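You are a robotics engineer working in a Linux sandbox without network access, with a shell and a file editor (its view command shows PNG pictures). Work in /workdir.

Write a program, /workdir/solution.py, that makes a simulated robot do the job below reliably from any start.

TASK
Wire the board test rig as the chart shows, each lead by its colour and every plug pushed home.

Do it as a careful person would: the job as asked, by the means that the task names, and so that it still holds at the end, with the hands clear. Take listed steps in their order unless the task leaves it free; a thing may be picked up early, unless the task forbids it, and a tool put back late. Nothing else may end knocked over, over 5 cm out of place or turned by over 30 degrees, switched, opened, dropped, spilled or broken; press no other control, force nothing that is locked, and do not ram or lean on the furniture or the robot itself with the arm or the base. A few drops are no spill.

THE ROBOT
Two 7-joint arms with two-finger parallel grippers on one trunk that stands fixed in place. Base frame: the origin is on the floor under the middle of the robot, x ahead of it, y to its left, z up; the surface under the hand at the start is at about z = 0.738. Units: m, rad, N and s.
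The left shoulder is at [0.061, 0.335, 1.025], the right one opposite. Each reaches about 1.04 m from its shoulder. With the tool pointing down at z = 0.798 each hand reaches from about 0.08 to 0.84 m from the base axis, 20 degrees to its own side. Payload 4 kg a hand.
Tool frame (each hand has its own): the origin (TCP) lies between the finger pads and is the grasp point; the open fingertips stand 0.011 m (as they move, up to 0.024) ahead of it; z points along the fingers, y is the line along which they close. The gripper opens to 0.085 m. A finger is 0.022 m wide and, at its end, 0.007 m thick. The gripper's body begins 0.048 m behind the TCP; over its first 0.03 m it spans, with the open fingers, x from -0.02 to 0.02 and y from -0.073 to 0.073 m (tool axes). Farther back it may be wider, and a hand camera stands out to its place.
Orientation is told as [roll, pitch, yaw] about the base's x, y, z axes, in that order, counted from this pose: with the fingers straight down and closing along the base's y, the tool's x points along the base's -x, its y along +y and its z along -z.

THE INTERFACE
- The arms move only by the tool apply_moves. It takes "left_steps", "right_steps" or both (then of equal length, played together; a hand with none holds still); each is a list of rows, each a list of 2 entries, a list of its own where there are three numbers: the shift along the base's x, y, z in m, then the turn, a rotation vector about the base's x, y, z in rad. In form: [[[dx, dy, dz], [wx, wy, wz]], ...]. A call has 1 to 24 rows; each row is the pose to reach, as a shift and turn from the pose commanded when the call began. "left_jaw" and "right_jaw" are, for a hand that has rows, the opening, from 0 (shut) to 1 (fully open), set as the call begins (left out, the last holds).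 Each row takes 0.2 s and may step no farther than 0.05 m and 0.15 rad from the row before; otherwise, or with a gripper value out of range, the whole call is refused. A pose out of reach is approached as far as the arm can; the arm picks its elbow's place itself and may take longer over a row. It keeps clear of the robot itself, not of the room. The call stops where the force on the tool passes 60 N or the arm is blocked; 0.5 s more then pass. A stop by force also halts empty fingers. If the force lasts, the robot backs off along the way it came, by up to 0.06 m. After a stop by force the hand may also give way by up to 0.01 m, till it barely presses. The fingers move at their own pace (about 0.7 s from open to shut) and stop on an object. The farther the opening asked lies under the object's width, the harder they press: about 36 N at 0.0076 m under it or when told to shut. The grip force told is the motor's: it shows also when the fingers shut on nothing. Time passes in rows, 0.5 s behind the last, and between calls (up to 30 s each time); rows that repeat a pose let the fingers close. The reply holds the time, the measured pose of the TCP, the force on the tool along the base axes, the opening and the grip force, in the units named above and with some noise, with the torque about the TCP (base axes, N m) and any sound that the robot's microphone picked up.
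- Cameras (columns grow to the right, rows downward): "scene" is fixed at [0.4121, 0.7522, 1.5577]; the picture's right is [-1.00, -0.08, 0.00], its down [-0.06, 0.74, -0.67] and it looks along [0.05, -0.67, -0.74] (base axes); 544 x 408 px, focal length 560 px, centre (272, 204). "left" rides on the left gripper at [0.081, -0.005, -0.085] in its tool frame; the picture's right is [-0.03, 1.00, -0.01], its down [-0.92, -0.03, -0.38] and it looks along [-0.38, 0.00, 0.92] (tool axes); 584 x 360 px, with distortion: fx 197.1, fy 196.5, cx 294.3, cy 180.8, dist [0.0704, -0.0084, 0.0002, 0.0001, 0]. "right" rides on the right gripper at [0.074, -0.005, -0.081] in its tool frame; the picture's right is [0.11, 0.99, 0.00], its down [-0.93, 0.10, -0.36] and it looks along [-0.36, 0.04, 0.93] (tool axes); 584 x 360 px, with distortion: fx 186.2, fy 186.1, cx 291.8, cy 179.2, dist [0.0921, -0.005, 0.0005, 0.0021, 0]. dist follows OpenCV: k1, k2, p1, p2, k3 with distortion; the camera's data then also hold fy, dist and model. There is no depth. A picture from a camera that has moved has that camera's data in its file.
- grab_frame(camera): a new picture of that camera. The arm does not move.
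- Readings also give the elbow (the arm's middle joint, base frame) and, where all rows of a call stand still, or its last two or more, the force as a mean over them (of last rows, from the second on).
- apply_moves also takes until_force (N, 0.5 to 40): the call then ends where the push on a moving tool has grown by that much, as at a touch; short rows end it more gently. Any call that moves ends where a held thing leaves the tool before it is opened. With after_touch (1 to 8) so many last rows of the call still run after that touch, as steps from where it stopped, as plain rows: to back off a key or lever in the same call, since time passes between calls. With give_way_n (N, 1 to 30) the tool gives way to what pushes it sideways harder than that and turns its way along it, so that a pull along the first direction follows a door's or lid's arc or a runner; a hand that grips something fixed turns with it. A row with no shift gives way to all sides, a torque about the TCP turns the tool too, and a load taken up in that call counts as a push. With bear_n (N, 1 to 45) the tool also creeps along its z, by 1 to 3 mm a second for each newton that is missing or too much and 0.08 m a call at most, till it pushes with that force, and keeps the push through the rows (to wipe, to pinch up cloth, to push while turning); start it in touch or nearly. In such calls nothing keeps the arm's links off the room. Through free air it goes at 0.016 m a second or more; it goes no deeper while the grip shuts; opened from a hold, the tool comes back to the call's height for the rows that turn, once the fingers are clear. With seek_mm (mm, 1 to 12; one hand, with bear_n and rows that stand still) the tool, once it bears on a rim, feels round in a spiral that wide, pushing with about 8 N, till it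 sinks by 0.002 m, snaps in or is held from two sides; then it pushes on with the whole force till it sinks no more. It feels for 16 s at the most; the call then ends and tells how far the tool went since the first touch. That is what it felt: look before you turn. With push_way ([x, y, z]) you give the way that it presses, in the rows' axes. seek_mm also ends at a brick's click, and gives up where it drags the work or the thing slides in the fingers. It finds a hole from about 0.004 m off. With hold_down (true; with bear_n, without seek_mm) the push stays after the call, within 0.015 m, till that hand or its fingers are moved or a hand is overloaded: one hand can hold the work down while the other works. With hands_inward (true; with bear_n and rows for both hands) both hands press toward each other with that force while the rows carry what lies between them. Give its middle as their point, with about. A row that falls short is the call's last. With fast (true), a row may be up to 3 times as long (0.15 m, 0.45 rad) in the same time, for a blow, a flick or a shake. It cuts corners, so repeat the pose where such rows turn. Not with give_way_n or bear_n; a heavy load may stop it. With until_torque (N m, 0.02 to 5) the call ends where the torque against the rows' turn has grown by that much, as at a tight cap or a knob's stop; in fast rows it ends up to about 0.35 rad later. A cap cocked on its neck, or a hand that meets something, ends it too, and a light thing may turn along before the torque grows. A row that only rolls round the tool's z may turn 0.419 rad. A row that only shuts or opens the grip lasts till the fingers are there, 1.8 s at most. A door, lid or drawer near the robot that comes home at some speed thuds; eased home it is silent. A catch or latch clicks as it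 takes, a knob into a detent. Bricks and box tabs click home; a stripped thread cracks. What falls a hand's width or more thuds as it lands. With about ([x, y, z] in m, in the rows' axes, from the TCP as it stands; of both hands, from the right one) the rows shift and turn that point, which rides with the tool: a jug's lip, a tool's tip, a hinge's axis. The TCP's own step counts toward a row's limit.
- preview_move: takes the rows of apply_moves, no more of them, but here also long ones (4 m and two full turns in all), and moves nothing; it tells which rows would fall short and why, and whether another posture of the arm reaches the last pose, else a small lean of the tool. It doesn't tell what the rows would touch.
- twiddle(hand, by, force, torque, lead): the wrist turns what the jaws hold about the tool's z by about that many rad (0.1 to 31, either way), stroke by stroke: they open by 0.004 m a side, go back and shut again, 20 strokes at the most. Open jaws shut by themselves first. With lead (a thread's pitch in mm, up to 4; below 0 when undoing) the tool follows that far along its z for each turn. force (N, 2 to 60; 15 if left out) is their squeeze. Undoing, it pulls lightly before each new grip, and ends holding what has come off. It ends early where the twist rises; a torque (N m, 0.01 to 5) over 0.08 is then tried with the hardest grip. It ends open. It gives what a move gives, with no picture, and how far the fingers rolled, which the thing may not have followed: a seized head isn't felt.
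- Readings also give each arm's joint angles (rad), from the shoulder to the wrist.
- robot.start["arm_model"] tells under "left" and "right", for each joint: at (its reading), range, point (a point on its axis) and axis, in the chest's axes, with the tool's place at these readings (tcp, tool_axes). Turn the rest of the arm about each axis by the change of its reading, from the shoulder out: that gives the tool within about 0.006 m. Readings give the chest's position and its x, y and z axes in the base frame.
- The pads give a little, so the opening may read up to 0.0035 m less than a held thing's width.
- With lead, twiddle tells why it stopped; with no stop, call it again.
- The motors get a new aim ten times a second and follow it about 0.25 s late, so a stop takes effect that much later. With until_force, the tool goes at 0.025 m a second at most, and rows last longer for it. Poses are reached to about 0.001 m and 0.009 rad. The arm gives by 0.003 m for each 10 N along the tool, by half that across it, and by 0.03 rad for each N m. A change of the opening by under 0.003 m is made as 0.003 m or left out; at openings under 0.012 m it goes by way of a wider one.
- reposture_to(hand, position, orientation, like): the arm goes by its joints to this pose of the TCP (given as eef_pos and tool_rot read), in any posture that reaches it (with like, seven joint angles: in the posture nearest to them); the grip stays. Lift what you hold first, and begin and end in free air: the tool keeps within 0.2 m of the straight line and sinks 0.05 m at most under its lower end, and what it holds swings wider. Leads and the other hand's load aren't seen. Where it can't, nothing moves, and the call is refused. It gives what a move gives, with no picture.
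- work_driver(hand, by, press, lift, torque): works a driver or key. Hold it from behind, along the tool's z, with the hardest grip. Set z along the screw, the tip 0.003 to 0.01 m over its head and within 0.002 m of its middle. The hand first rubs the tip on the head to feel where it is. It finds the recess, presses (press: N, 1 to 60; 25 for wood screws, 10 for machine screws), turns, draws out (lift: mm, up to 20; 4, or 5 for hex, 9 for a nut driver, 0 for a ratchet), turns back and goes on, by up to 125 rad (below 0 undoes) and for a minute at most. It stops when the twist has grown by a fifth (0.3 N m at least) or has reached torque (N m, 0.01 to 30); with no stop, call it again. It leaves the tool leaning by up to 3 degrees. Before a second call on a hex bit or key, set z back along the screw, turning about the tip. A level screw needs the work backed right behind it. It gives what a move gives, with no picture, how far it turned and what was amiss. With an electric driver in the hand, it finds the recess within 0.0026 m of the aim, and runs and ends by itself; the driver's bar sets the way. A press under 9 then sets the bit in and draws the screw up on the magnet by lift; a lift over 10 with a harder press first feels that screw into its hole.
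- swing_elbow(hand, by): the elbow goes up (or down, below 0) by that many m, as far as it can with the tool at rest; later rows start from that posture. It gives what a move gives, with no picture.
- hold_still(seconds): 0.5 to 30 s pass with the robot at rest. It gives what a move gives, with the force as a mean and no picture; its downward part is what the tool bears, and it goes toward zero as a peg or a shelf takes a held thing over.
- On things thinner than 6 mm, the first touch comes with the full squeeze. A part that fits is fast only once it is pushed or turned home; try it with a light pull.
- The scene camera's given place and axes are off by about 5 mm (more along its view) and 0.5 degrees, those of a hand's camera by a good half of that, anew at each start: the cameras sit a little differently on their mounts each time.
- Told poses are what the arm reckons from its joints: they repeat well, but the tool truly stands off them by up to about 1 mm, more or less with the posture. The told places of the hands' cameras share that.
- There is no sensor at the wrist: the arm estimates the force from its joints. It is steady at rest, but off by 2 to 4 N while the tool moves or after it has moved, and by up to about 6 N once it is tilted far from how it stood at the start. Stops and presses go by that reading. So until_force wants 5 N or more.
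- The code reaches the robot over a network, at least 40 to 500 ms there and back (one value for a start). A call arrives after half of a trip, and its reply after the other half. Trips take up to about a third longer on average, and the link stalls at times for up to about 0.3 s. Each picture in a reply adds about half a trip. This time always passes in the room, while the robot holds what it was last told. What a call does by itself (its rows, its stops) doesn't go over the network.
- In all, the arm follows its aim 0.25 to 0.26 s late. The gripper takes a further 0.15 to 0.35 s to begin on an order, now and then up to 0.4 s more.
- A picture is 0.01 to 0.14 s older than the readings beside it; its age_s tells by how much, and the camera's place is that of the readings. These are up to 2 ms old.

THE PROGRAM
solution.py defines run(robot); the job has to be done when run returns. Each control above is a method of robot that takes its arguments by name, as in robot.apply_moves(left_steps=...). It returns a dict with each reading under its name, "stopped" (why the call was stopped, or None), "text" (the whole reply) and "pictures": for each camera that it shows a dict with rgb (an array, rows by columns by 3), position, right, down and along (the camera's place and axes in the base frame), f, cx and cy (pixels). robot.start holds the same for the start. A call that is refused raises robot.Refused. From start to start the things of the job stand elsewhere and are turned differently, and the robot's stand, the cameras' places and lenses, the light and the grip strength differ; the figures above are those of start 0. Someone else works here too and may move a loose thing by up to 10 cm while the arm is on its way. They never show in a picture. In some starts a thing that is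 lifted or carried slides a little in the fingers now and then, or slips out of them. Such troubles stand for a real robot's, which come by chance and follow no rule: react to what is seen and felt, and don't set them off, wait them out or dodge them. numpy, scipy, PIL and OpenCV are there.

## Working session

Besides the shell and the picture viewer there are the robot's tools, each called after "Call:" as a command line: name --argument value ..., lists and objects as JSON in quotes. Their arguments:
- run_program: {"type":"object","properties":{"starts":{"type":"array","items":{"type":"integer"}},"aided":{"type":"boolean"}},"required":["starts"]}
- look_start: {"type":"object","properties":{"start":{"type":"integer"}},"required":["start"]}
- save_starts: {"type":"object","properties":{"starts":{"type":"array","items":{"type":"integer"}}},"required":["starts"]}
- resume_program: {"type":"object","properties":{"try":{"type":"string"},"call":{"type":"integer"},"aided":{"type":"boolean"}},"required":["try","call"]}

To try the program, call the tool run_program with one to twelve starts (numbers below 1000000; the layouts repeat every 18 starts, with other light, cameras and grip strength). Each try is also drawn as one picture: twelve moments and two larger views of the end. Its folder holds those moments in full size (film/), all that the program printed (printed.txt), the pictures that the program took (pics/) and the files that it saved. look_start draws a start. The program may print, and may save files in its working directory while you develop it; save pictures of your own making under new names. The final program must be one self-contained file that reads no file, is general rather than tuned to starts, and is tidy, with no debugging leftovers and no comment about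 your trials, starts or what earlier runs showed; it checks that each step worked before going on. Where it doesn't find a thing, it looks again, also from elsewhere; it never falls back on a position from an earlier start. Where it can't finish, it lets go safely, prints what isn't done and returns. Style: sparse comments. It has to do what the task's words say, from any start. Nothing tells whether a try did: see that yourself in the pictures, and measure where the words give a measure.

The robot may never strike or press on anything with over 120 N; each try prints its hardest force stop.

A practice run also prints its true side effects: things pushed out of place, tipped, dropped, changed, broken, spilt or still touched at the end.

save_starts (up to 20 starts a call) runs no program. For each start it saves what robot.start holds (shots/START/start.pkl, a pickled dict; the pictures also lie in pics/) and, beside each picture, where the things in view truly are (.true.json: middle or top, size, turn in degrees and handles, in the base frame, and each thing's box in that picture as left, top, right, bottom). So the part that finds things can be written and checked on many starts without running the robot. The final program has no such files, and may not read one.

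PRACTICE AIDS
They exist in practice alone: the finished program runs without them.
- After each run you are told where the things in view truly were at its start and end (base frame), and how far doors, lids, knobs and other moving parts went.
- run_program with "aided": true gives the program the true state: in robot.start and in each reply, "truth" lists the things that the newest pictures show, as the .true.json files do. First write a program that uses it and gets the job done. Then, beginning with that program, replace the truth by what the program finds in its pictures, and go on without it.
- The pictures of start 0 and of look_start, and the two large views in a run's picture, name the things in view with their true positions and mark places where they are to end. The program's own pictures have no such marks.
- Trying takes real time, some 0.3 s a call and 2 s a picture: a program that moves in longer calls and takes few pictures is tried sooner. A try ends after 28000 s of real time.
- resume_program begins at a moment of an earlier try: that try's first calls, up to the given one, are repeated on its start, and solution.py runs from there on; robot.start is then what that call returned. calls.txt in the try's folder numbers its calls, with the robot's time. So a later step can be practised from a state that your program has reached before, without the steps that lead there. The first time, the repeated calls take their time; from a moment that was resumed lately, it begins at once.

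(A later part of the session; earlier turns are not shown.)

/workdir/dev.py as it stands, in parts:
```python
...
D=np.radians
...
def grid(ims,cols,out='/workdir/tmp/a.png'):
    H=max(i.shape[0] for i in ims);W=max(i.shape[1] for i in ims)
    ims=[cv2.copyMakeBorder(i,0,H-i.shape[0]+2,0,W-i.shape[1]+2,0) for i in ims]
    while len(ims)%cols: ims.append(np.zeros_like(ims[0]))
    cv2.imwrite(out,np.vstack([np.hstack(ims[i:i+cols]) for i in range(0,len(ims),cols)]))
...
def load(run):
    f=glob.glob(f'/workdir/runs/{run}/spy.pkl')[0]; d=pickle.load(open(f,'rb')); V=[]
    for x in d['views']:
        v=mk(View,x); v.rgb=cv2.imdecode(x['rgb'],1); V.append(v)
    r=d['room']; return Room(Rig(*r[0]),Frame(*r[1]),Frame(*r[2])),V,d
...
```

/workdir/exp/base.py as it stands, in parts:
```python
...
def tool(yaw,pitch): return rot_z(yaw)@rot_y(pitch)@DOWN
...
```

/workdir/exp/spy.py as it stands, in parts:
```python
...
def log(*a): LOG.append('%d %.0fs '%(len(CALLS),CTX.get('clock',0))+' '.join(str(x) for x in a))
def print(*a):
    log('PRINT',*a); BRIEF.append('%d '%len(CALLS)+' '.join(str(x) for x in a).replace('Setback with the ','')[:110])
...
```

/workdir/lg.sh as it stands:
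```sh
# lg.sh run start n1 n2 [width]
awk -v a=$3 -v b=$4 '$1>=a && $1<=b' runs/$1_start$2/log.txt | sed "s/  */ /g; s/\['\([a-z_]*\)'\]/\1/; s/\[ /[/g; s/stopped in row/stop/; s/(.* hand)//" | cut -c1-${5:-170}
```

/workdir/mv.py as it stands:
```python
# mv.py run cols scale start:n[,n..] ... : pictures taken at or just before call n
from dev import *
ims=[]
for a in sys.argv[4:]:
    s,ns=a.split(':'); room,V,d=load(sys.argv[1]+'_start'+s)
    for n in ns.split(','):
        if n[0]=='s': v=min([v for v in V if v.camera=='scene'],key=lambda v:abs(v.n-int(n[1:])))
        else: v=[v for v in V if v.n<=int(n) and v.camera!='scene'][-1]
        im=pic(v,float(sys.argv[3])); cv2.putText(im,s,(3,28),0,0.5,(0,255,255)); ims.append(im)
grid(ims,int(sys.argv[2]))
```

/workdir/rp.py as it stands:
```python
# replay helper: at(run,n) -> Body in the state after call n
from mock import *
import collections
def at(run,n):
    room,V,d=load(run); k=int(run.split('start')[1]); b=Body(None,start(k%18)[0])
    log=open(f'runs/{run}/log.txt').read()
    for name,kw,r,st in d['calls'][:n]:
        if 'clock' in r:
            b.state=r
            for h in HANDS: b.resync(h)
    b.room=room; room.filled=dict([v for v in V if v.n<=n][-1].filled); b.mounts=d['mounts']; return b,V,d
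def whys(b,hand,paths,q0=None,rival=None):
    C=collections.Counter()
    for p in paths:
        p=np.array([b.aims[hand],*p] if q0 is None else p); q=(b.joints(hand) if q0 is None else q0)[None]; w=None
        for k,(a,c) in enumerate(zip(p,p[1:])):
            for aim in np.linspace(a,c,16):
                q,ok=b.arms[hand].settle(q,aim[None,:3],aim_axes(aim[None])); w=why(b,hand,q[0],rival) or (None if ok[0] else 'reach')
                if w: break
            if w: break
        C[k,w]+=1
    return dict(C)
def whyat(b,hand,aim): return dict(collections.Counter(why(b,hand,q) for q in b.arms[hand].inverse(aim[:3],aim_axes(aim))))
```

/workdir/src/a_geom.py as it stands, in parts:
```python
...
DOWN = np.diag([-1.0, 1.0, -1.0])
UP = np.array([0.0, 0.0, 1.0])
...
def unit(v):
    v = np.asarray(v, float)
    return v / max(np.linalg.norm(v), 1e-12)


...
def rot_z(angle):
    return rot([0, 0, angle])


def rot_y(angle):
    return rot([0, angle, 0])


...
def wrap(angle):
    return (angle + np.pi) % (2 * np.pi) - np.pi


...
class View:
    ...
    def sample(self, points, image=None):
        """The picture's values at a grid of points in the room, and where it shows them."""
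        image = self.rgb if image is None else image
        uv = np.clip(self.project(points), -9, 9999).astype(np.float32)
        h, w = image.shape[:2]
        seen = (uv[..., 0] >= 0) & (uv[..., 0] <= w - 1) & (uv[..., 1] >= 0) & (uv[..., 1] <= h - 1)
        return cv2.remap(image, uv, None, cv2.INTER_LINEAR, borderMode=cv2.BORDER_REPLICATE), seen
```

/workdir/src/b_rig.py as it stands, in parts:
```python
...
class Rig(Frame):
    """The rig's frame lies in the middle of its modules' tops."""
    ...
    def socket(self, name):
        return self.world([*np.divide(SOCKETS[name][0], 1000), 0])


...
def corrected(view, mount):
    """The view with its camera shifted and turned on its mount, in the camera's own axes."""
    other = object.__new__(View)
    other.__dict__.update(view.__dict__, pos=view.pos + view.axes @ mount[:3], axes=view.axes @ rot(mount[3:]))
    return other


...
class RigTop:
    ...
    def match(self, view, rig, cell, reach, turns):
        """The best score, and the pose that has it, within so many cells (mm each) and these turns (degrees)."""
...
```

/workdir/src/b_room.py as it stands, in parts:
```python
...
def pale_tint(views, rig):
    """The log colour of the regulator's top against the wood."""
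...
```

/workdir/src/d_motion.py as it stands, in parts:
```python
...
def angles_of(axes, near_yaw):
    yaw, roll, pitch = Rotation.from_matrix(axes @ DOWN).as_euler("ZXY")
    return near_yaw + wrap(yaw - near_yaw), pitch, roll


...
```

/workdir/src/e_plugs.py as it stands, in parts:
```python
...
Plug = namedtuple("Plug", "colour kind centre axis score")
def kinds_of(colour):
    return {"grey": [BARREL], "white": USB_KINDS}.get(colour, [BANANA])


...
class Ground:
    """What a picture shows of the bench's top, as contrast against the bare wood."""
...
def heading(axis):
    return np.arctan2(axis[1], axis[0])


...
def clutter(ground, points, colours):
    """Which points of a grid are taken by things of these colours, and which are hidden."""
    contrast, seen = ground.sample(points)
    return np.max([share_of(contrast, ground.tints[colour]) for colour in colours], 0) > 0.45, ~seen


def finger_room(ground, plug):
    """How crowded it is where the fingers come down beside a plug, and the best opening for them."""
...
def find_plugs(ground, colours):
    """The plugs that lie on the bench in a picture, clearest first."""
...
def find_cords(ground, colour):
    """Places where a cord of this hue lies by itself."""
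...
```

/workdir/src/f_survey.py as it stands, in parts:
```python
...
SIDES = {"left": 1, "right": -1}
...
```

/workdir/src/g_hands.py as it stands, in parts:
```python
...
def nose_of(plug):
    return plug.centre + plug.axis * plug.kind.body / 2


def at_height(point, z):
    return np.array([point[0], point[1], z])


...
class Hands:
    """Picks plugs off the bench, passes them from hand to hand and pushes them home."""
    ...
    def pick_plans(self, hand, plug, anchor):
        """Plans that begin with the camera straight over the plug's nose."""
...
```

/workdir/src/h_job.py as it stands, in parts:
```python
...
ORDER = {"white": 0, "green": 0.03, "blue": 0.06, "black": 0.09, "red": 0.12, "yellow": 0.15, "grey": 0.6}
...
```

```bash
cd /workdir && cat > tc.py <<'E'
# tc.py run start:n:colour ... : plugs and cords found in the two look_around views before call n
from rp import *
ims=[]
for a in sys.argv[2:]:
    s,n,c=a.split(':'); n=int(n); run=sys.argv[1]+'_start'+s; b,V,d=at(run,n); room=b.room
    vs=[v for v in V if v.n<=n and v.tag=='look_around'][-2:]; room.rig=Rig(*vs[0].rig)
    room.pale=pale_tint([corrected(v,d['mounts'][v.camera]) for v in V if v.tag=='survey' and v.camera!='scene' and v.rig][4:],Rig(*[v for v in V if v.tag=='look_around'][0].rig))
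    v=[v for v in vs if v.camera==('left' if c in('grey','red','yellow') else 'right')][0]; g=Ground(v,room); P=find_plugs(g,[c]); C=find_cords(g,c); H=Hands(b)
    print(a,[(p.centre[:2].round(3),round(p.score,2),round(finger_room(g,p)[0],2)) for p in P],[(p.centre[:2].round(2),round(float(p.score),2),len(H.pick_plans(v.camera,p,None))) for p in C[:4]],len(C))
    ims.append(pic(v,0.9,P+C))
grid(ims,3)
E
python3 tc.py 037 65:440:grey 65:358:green 66:655:green 62:422:red 68:480:black 71:550:red
```

```text
65:440:grey [(array([0.537, 0.376]), np.float64(0.74), np.float64(0.07)), (array([0.549, 0.365]), np.float64(0.74), np.float64(0.38))] [] 0
65:358:green [] [(array([ 0.33, -0.31]), 0.83, 54)] 1
66:655:green [] [] 0
62:422:red [] [] 0
68:480:black [] [] 0
71:550:red [(array([0.301, 0.399]), np.float64(0.92), np.float64(0.0)), (array([0.278, 0.427]), np.float64(0.91), np.float64(0.0))] [] 0
```

View /workdir/tmp/a.png

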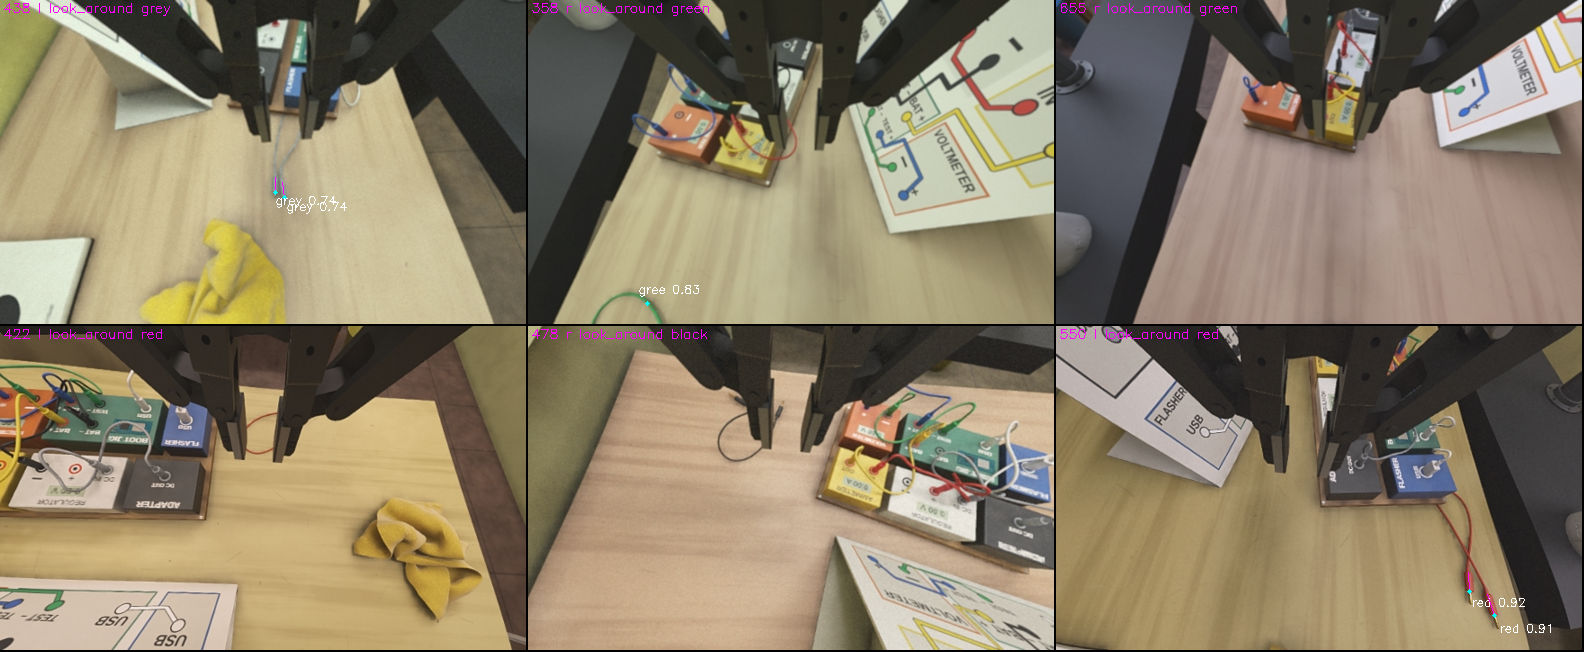

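```bash
cd /workdir && cat > tl.py <<'E'
# tl.py run start:n ... : loose-end view before call n, with what was found
from rp import *
ims=[]
for a in sys.argv[2:]:
    s,n=a.split(':'); n=int(n); run=sys.argv[1]+'_start'+s; room,V,d=load(run)
    v=[v for v in V if v.n<=n and v.tag=='finish_lead'][-1]; b,V,d=at(run,v.n); room=b.room; room.rig=Rig(*v.rig); c=v.colour
    room.pale=pale_tint([corrected(v,d['mounts'][v.camera]) for v in V if v.tag=='survey' and v.camera!='scene' and v.rig][4:],Rig(*[v for v in V if v.tag=='look_around'][0].rig))
    g=Ground(v,room); P=find_plugs(g,[c]); C=find_cords(g,c); H=Hands(b); an=[room.rig.socket(k) for k,x in v.filled.items() if x==c][0]
    print(a,c,[(p.centre[:2].round(3),round(float(p.score),2),round(float(finger_room(g,p)[0]),2),len(H.pick_plans(v.camera,p,an))) for p in P],len(C))
    ims.append(pic(v,1.1,C)[60:,120:-120])
grid(ims,4)
E
python3 tl.py 037 58:70 61:74 61:516 62:66 66:122 66:582 71:175 71:417
```

```text
58:70 green [(array([ 0.485, -0.231]), 0.9, 0.07, 88)] 2
61:74 white [(array([0.465, 0.552]), 0.88, 0.3, 30)] 10
61:516 green [] 0
62:66 green [(array([ 0.49 , -0.399]), 0.84, 0.25, 8)] 0
66:122 blue [(array([ 0.409, -0.307]), 0.93, 0.14, 58)] 7
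66:582 black [] 0
71:175 blue [(array([ 0.54 , -0.149]), 0.65, 0.12, 0)] 4
71:417 yellow [(array([ 0.537, -0.151]), 0.85, 0.25, 84)] 0
```

View /workdir/tmp/a.png

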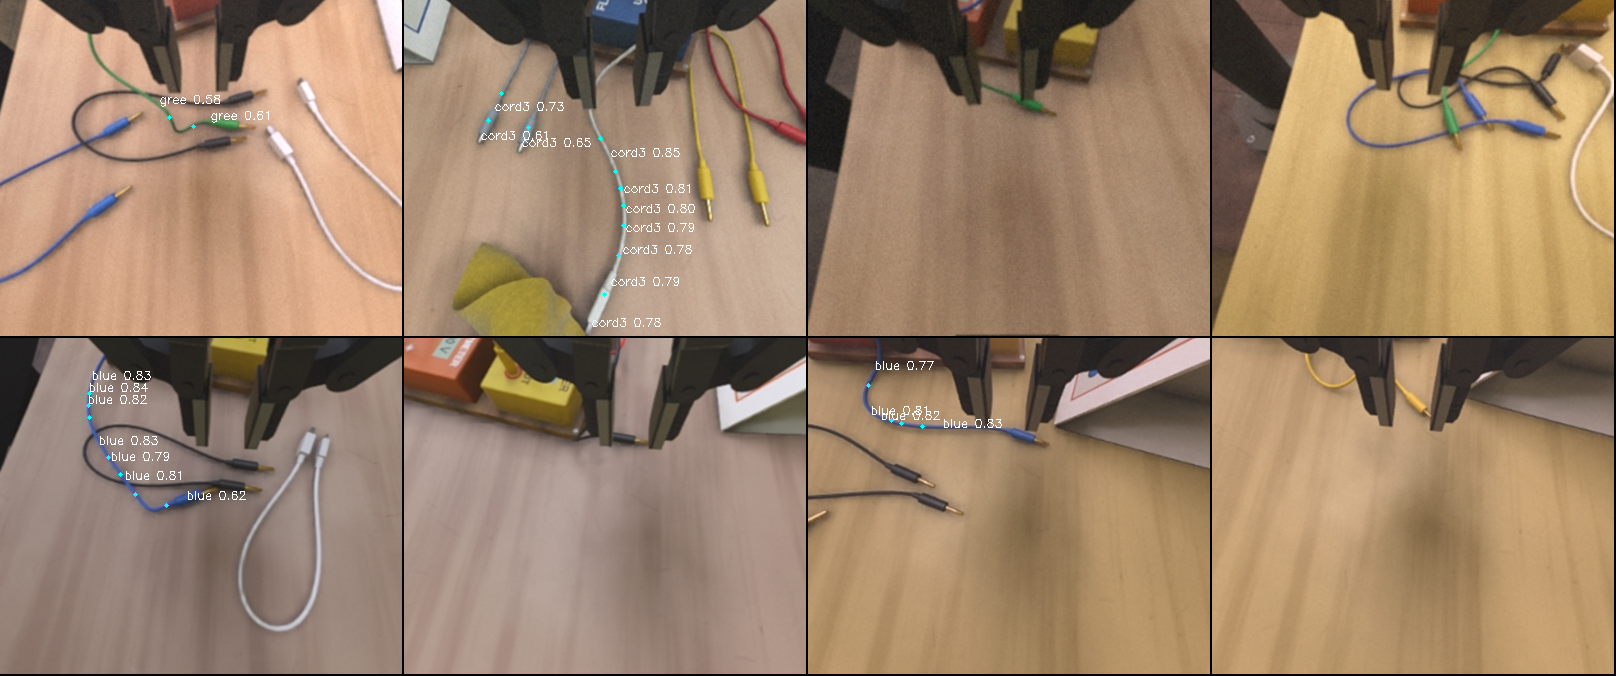

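```bash
cd /workdir && cat > tb.py <<'E'
# bias of laid-out ends
from rp import *
R=[]
for f in sorted(glob.glob('runs/'+sys.argv[1]+'_start*/spy.pkl')):
    run=f.split('/')[1]; room,V,d=load(run); room.pale=pale_tint([corrected(v,d['mounts'][v.camera]) for v in V if v.tag=='survey' and v.camera!='scene' and v.rig][4:],Rig(*[v for v in V if v.tag=='look_around'][0].rig))
    last=None
    for v in V:
        if v.tag=='finish_lead' and last in('insert',):
            room.rig=Rig(*v.rig); c=v.colour; an=[room.rig.socket(k) for k,x in v.filled.items() if x==c][0]
            eye=v.pos; place=eye+v.tool[1]@(0.22*rot_y(-0.12)@UP)
            P=find_plugs(Ground(v,room),[c]); out=unit(at_height(place-an,0)); L=np.linalg.norm((place-an)[:2])
            if P: e=nose_of(P[0])-place; R.append((L,e@out,np.cross(out,e)[2],np.degrees(wrap(heading(P[0].axis)-heading(out)))))
            else: R.append((L,np.nan,np.nan,np.nan))
        if v.camera!='scene': last=v.tag
R=np.array(sorted(R)); print('; '.join('%.0f %.0f %.0f %.0f'%(*(r[:3]*1000),r[3]) for r in R)); print(np.nanmean(R,0),np.nanstd(R,0))
E
python3 tb.py 037
```

```text
181 -31 33 -13; 192 -93 -25 -85; 203 13 -33 -9; 206 60 -2 -17; 207 -53 -15 17; 210 21 8 22; 218 -32 27 56; 219 2 -11 4; 220 -5 29 -1; 220 38 -5 21; 223 -15 -41 -45; 225 -24 23 20; 232 47 -16 -1; 241 5 -1 32; 244 17 14 75; 246 -63 -27 -20; 246 -2 43 6; 249 27 33 9; 250 12 50 17; 252 -9 17 13; 253 -40 12 19; 253 -12 21 16; 254 -120 37 33; 255 nan nan nan; 255 -55 11 27; 255 -24 13 -16; 256 3 -20 12; 259 -4 -23 2; 260 -56 13 91; 261 2 4 6; 261 -67 41 22; 262 -40 -8 -32; 262 -81 63 -154; 263 -44 7 8; 263 -27 12 -12; 263 32 36 17; 265 -87 -1 26; 265 25 -5 -4; 265 -74 -12 68; 265 nan nan nan; 266 -67 40 73; 266 0 -11 -18; 266 -88 21 -174; 267 nan nan nan; 267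 -35 53 27; 267 8 21 8; 267 -22 -4 -25; 267 -14 54 18; 267 -9 -9 -0; 267 29 40 -9; 268 -3 5 -7; 269 -3 -44 -39; 269 -1 17 14; 271 -45 16 19
[ 0.2486 -0.0197  0.0098  2.2968] [ 0.0226  0.0391  0.0251 45.1948]
```

```bash
cd /workdir && cp -r src old/src_w9
cat >> dev.py <<'E'
def paled(run):
    room,V,d=load(run); room.pale=pale_tint([corrected(v,d['mounts'][v.camera]) for v in V if v.tag=='survey' and v.camera!='scene' and v.rig][4:],Rig(*[v for v in V if v.tag=='look_around'][0].rig)); return room,V,d
E
cat > tf.py <<'E'
from rp import *
import re
rows=[]
for f in sorted(glob.glob('runs/037_start*/spy.pkl')):
    run=f.split('/')[1]; room,V,d=paled(run); log=open(f'runs/{run}/log.txt').read().split('\n')
    for i,l in enumerate(log):
        m=re.match(r'(\d+) \d+s\s+pick (\w+) (\w+)/([a-z]+)(\d+) \[(.*?)\] hd(-?\d+)',l)
        if not m or m[4]=='cord': continue
        n=int(m[1]); v=[v for v in V if v.n<=n and v.camera==m[2]][-1]; room.rig=Rig(*v.rig); g=Ground(v,room)
        kind=[k for k in kinds_of(m[3]) if k.name==m[4] and '%.0f'%(k.width*1000)==m[5]][0]; p=Plug(m[3],kind,np.array(m[6].split(),float),rot_z(D(int(m[7])))[:,0],1)
        bad=any('PRINT' in x for x in log[i:i+4])
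        o=[]
        for play in (0.007,0.004):
            across=p.kind.width/2+np.arange(0.0035,play+0.008,0.001); along=p.kind.body/2+np.arange(-0.011,0.016,0.001)
            pts=p.centre+along[:,None,None]*p.axis+np.concatenate([across,-across])[:,None]*np.cross(UP,p.axis)
            t,h=clutter(g,pts,g.tints); c=np.linalg.norm(g.sample(pts)[0],axis=-1); o.append([t.mean(),h.mean(),(c>0.3).mean(),(c>0.4).mean()])
        rows.append((run[-2:],n,m[3],bad,np.array(o)))
for r in rows:
    if r[3] or r[4].max()>0.01: print(*r[:4],(r[4]*100).round().astype(int).tolist())
print(len(rows)); t=time.time(); find_plugs(g,list(ORDER)); print(time.time()-t)
E
python3 tf.py
```

```text
58 66 green True [[7, 0, 18, 15], [7, 0, 17, 14]]
58 117 green False [[0, 0, 2, 0], [0, 0, 3, 0]]
58 286 red False [[0, 0, 4, 3], [0, 0, 5, 4]]
58 314 yellow False [[1, 0, 2, 0], [1, 0, 3, 0]]
58 341 yellow False [[0, 0, 3, 1], [0, 0, 4, 1]]
58 426 grey False [[1, 0, 1, 0], [1, 0, 2, 1]]
62 122 blue False [[0, 0, 2, 1], [0, 0, 0, 0]]
62 208 black False [[0, 0, 1, 0], [0, 0, 2, 0]]
62 290 grey False [[5, 0, 6, 4], [0, 0, 0, 0]]
62 363 white False [[11, 0, 12, 10], [11, 0, 13, 11]]
62 394 white False [[4, 0, 5, 5], [1, 0, 1, 1]]
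65 342 grey True [[5, 0, 7, 4], [7, 0, 9, 6]]
65 468 grey True [[6, 0, 7, 5], [7, 0, 9, 6]]
65 512 grey True [[8, 0, 10, 6], [11, 0, 14, 8]]
66 155 blue True [[12, 0, 14, 11], [14, 0, 16, 12]]
66 204 blue False [[0, 0, 6, 3], [0, 0, 8, 5]]
66 284 green True [[3, 0, 11, 10], [4, 0, 15, 13]]
66 301 black True [[6, 0, 14, 13], [9, 0, 19, 17]]
66 320 white True [[15, 0, 15, 13], [19, 0, 19, 18]]
66 452 white False [[0, 0, 2, 0], [0, 0, 2, 0]]
66 578 black True [[0, 0, 0, 0], [0, 0, 0, 0]]
66 696 green True [[4, 0, 10, 9], [5, 0, 14, 12]]
68 66 white False [[0, 6, 0, 0], [0, 6, 0, 0]]
68 105 blue False [[0, 0, 2, 1], [0, 0, 1, 0]]
68 192 green False [[0, 0, 3, 1], [0, 0, 4, 2]]
68 219 red True [[3, 6, 7, 6], [4, 6, 9, 8]]
68 236 yellow False [[0, 20, 0, 0], [0, 20, 0, 0]]
68 263 yellow False [[0, 0, 2, 0], [0, 0, 2, 1]]
68 305 black True [[10, 0, 24, 20], [12, 0, 27, 23]]
68 323 grey False [[0, 0, 1, 0], [0, 0, 1, 0]]
68 352 grey False [[0, 2, 0, 0], [0, 2, 0, 0]]
68 402 red False [[0, 8, 0, 0], [0, 8, 0, 0]]
68 432 red False [[0, 0, 1, 0], [0, 0, 1, 0]]
68 495 black False [[0, 0, 1, 0], [0, 0, 1, 0]]
70 154 blue False [[0, 0, 1, 0], [0, 0, 0, 0]]
70 185 blue False [[9, 0, 10, 9], [9, 0, 10, 9]]
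71 44 white False [[0, 0, 4, 4], [0, 0, 3, 2]]
71 206 blue False [[1, 0, 3, 1], [2, 0, 4, 2]]
71 350 red False [[7, 0, 11, 9], [0, 0, 1, 0]]
71 450 yellow True [[0, 0, 2, 0], [0, 0, 3, 0]]
71 467 yellow False [[1, 0, 4, 2], [1, 0, 6, 3]]
71 636 red False [[0, 0, 1, 0], [0, 0, 2, 0]]
126
0.35844922065734863
```

```bash
cd /workdir && bash lg.sh 037 66 578 582 190; bash lg.sh 037 71 105 129 190 | grep -v "rig \["; bash lg.sh 037 71 350 355 190; bash lg.sh 037 71 450 455 190;  python3 mv.py 037 3 0.8 66:578 71:105,s128,350,450,s455
```

```text
578 1505s pick right black/banana10 [0.5691 -0.1972 0.7445] hd-13 s0.85 0.0236 [0.4966 -0.0541 0.7897]
581 1511s pick right [0.5863 -0.1987 0.7681] F [2.7 1.2 5.6] w 0.0 
582 1511s PRINT Setback with the black lead: the right hand doesn't hold it as it should.
582 1511s clear_hands
106 278s take 
108 283s pick left yellow/banana10 [0.4044 0.3454 0.7374] hd100 s0.87 0.0236 
111 288s pick left [0.4015 0.3607 0.757 ] F [0.2 0. 0.4] w 0.0101 
111 288s pull [0.4017 0.3607 0.787 4.8894 0. 0. ] [0.4051 0.3591 0.8056 4.828 0.7 0. ] [0.3804 0.5718 0.9859 4.828 0.7 0. ] [0.4705 0.3976 1.1722 4.7124 0. 0. ]
112 290s pull left [0.4021 0.358 0.7753] F [1.3 -3.9 -1.9] w 0.0101 stop 1 : the force on the tool changed by as much as was asked; the commanded pose now lies on the row's line, as far alon
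112 290s free_lead [0.4017 0.3607 0.757 4.8894 0. 0. ]
118 302s free_lead right [0.4882 0.2441 0.7751] F [-1.4 -1.5 1.4] w 0.0839 
119 303s free_lead right [0.4853 0.2452 0.776 ] F [2.8 5.2 -20.1] w 0.0839 
119 303s pull [0.4017 0.3607 0.787 4.8894 0. 0. ] [0.4017 0.3607 0.797 4.8894 0. 0. ] [0.3939 0.5166 0.8931 4.8894 0.4 0. ] [0.4705 0.3976 1.1722 4.7124 0. 0. ]
120 308s pull left [0.3991 0.4057 0.8238] F [0.7 0.7 -1.4] w 0.0 stop 4 : the held thing left the tool; the commanded pose is now the measured one
129 319s PRINT Setback with the yellow lead: the left hand doesn't hold it as it should.
129 319s clear_hands
350 840s pick left red/banana10 [0.3017 0.3946 0.7374] hd79 s0.93 0.0176 
353 846s pick left [0.3043 0.4097 0.7585] F [1.7 0.6 4.6] w 0.0101 
353 846s pull [0.3045 0.4098 0.787 4.5288 0. 0. ] [0.2787 0.3724 0.8249 4.7841 0.7 0. ] [0.265 0.5632 0.9859 4.7841 0.7 0. ] [0.4674 0.3991 1.1722 4.7124 0. 0. ]
354 848s pull left [0.2995 0.4025 0.794 ] F [0.3 1.3 -0.5] w 0.0 stop 3 : the held thing left the tool; the commanded pose is now the measured one
355 848s PRINT Setback with the red lead: the left hand doesn't hold it as it should.
355 848s clear_hands
450 1073s pick right yellow/banana10 [0.4761 -0.2524 0.7374] hd-117 s0.84 0.0236 [0.4835 -0.036 0.7826]
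453 1078s pick right [0.4689 -0.266 0.7573] F [-2.1 -0.5 2.6] w 0.0101 
454 1079s pick right [0.4726 -0.2218 0.8964] F [-1.8 -1. -0.2] w 0.0 heard: thud stop 7 : the held thing left the tool; the commanded pose is now the measured one
455 1079s PRINT Setback with the yellow lead: the right hand didn't get there: stop 7 : the held thing left the tool; the commanded pose is now the measured one.
455 1079s clear_hands
```

View /workdir/tmp/a.png

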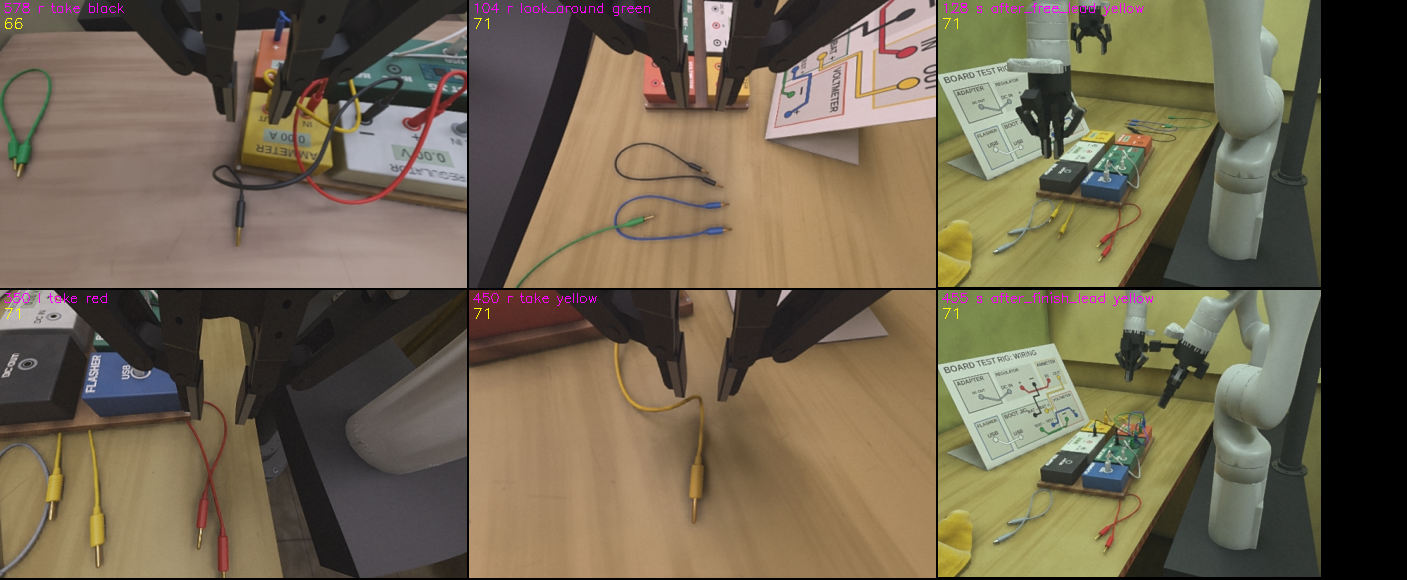

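```bash
cd /workdir && cat > tb.py <<'E'
# bias of laid-out ends
from rp import *
R=[]
for f in sorted(glob.glob('runs/'+sys.argv[1]+'_start*/spy.pkl')):
    run=f.split('/')[1]; room,V,d=paled(run); last=None; C=[(i,c) for i,c in enumerate(d['calls']) if 'clock' in c[2]]
    for v in V:
        if v.tag in('finish_lead','fetch_near') and last in('insert',):
            room.rig=Rig(*v.rig); c=v.colour; an=[room.rig.socket(k) for k,x in v.filled.items() if x==c][0]
            place=getattr(v,'place',None)
            if place is None: place=v.pos+v.tool[1]@(0.22*rot_y(-0.12)@UP)
            P=find_plugs(Ground(v,room),[c]); out=unit(at_height(place-an,0)); L=np.linalg.norm((place-an)[:2])
            k=[k for k,(i,x) in enumerate(C) if i<v.n and x[3]==['lay_out']][-1]; h='left' if 'left_steps' in C[k][1][1] else 'right'; r=C[k][1][2]
            j=k
            while C[j][1][3]==['lay_out']: j-=1
            yaw,pitch,roll=angles_of(Rotation.from_euler('xyz',r[h+'_tool_rot']).as_matrix()@DOWN,0); carry=at_height(place-C[j][1][2][h+'_eef_pos'],0)
            if P: R.append((L,pitch,*(nose_of(P[0])-place)[:2],*out[:2],*rot_z(yaw)[:2,0],*unit(carry)[:2],SIDES[h],sum(len(x[1][1][h+'_steps']) for x in C[j+1:k+1]),c=='white'))
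        if v.camera!='scene': last=v.tag
R=np.array(R); z=lambda i:R[:,i]+1j*R[:,i+1]; e=z(2)*1000
for name,A in (('none',[0*e]),('out',[z(4)]),('hand',[z(6),z(6)*R[:,1]]),('hand+side',[z(6),z(6)*R[:,1],z(6)*R[:,10]]),('all',[z(4),z(6),z(6)*R[:,1],z(6)*R[:,10],z(8)])):
    A=np.array(A).T; x=np.linalg.lstsq(A,e,rcond=None)[0]; print(name,x.round(),np.sqrt(np.mean(abs(e-A@x)**2)).round())
o=np.argsort(R[:,1]); print('; '.join('%s%.1f n%d %.0f,%.0f'%('w'*int(R[i,12]),R[i,1],R[i,11],(e/z(6))[i].real,(e/z(6))[i].imag) for i in o))
E
python3 tb.py 037
```

```text
none [0.+0.j] 51.0
out [-20.+10.j] 46.0
hand [-14. -2.j  17.-10.j] 50.0
hand+side [-14.-12.j  17. +5.j  -0.-13.j] 48.0
all [ -7.+18.j -26. +6.j  13. -5.j   1. -9.j -22.-14.j] 43.0
0.0 n14 -21,37; 0.4 n13 -22,0; w0.4 n17 -55,-24; 0.4 n17 -39,-18; 0.4 n12 11,-74; w0.5 n15 26,-9; 0.5 n18 3,-5; 0.5 n15 3,22; 0.5 n15 -42,31; 0.5 n17 -20,15; 0.5 n15 -30,24; 0.5 n18 6,11; w0.5 n15 -44,-24; w0.5 n17 -4,-3; 0.5 n17 -23,-0; 0.5 n17 48,-116; 0.5 n19 -10,18; 0.5 n17 31,-28; w0.5 n13 -19,40; 0.7 n15 -49,1; 0.8 n16 -42,22; 0.8 n18 82,-61; 0.8 n15 -4,-30; 0.8 n18 40,-67; 0.8 n17 -3,-19; w0.8 n16 -16,-17; 0.9 n17 2,-56; w0.9 n16 83,35; 0.9 n18 7,9; 0.9 n18 9,-32; 0.9 n16 16,-16; 0.9 n19 59,-35; w0.9 n15 -2,-4; 1.1 n18 8,-41; 1.1 n17 -1,-24; 1.1 n17 31,91; 1.2 n17 20,-36; 1.2 n17 -27,-37; 1.2 n18 -21,-60; 1.2 n17 -9,-15; 1.2 n20 29,-74; 1.2 n18 42,-21; 1.2 n23 56,10; 1.2 n16 -26,-13; 1.2 n19 31,46; 1.2 n16 12,86; 1.2 n18 -34,27; 1.2 n17 -33,12; 1.2 n17 -31,-46; 1.3 n17 -10,-3; 1.4 n17 -13,-42
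```

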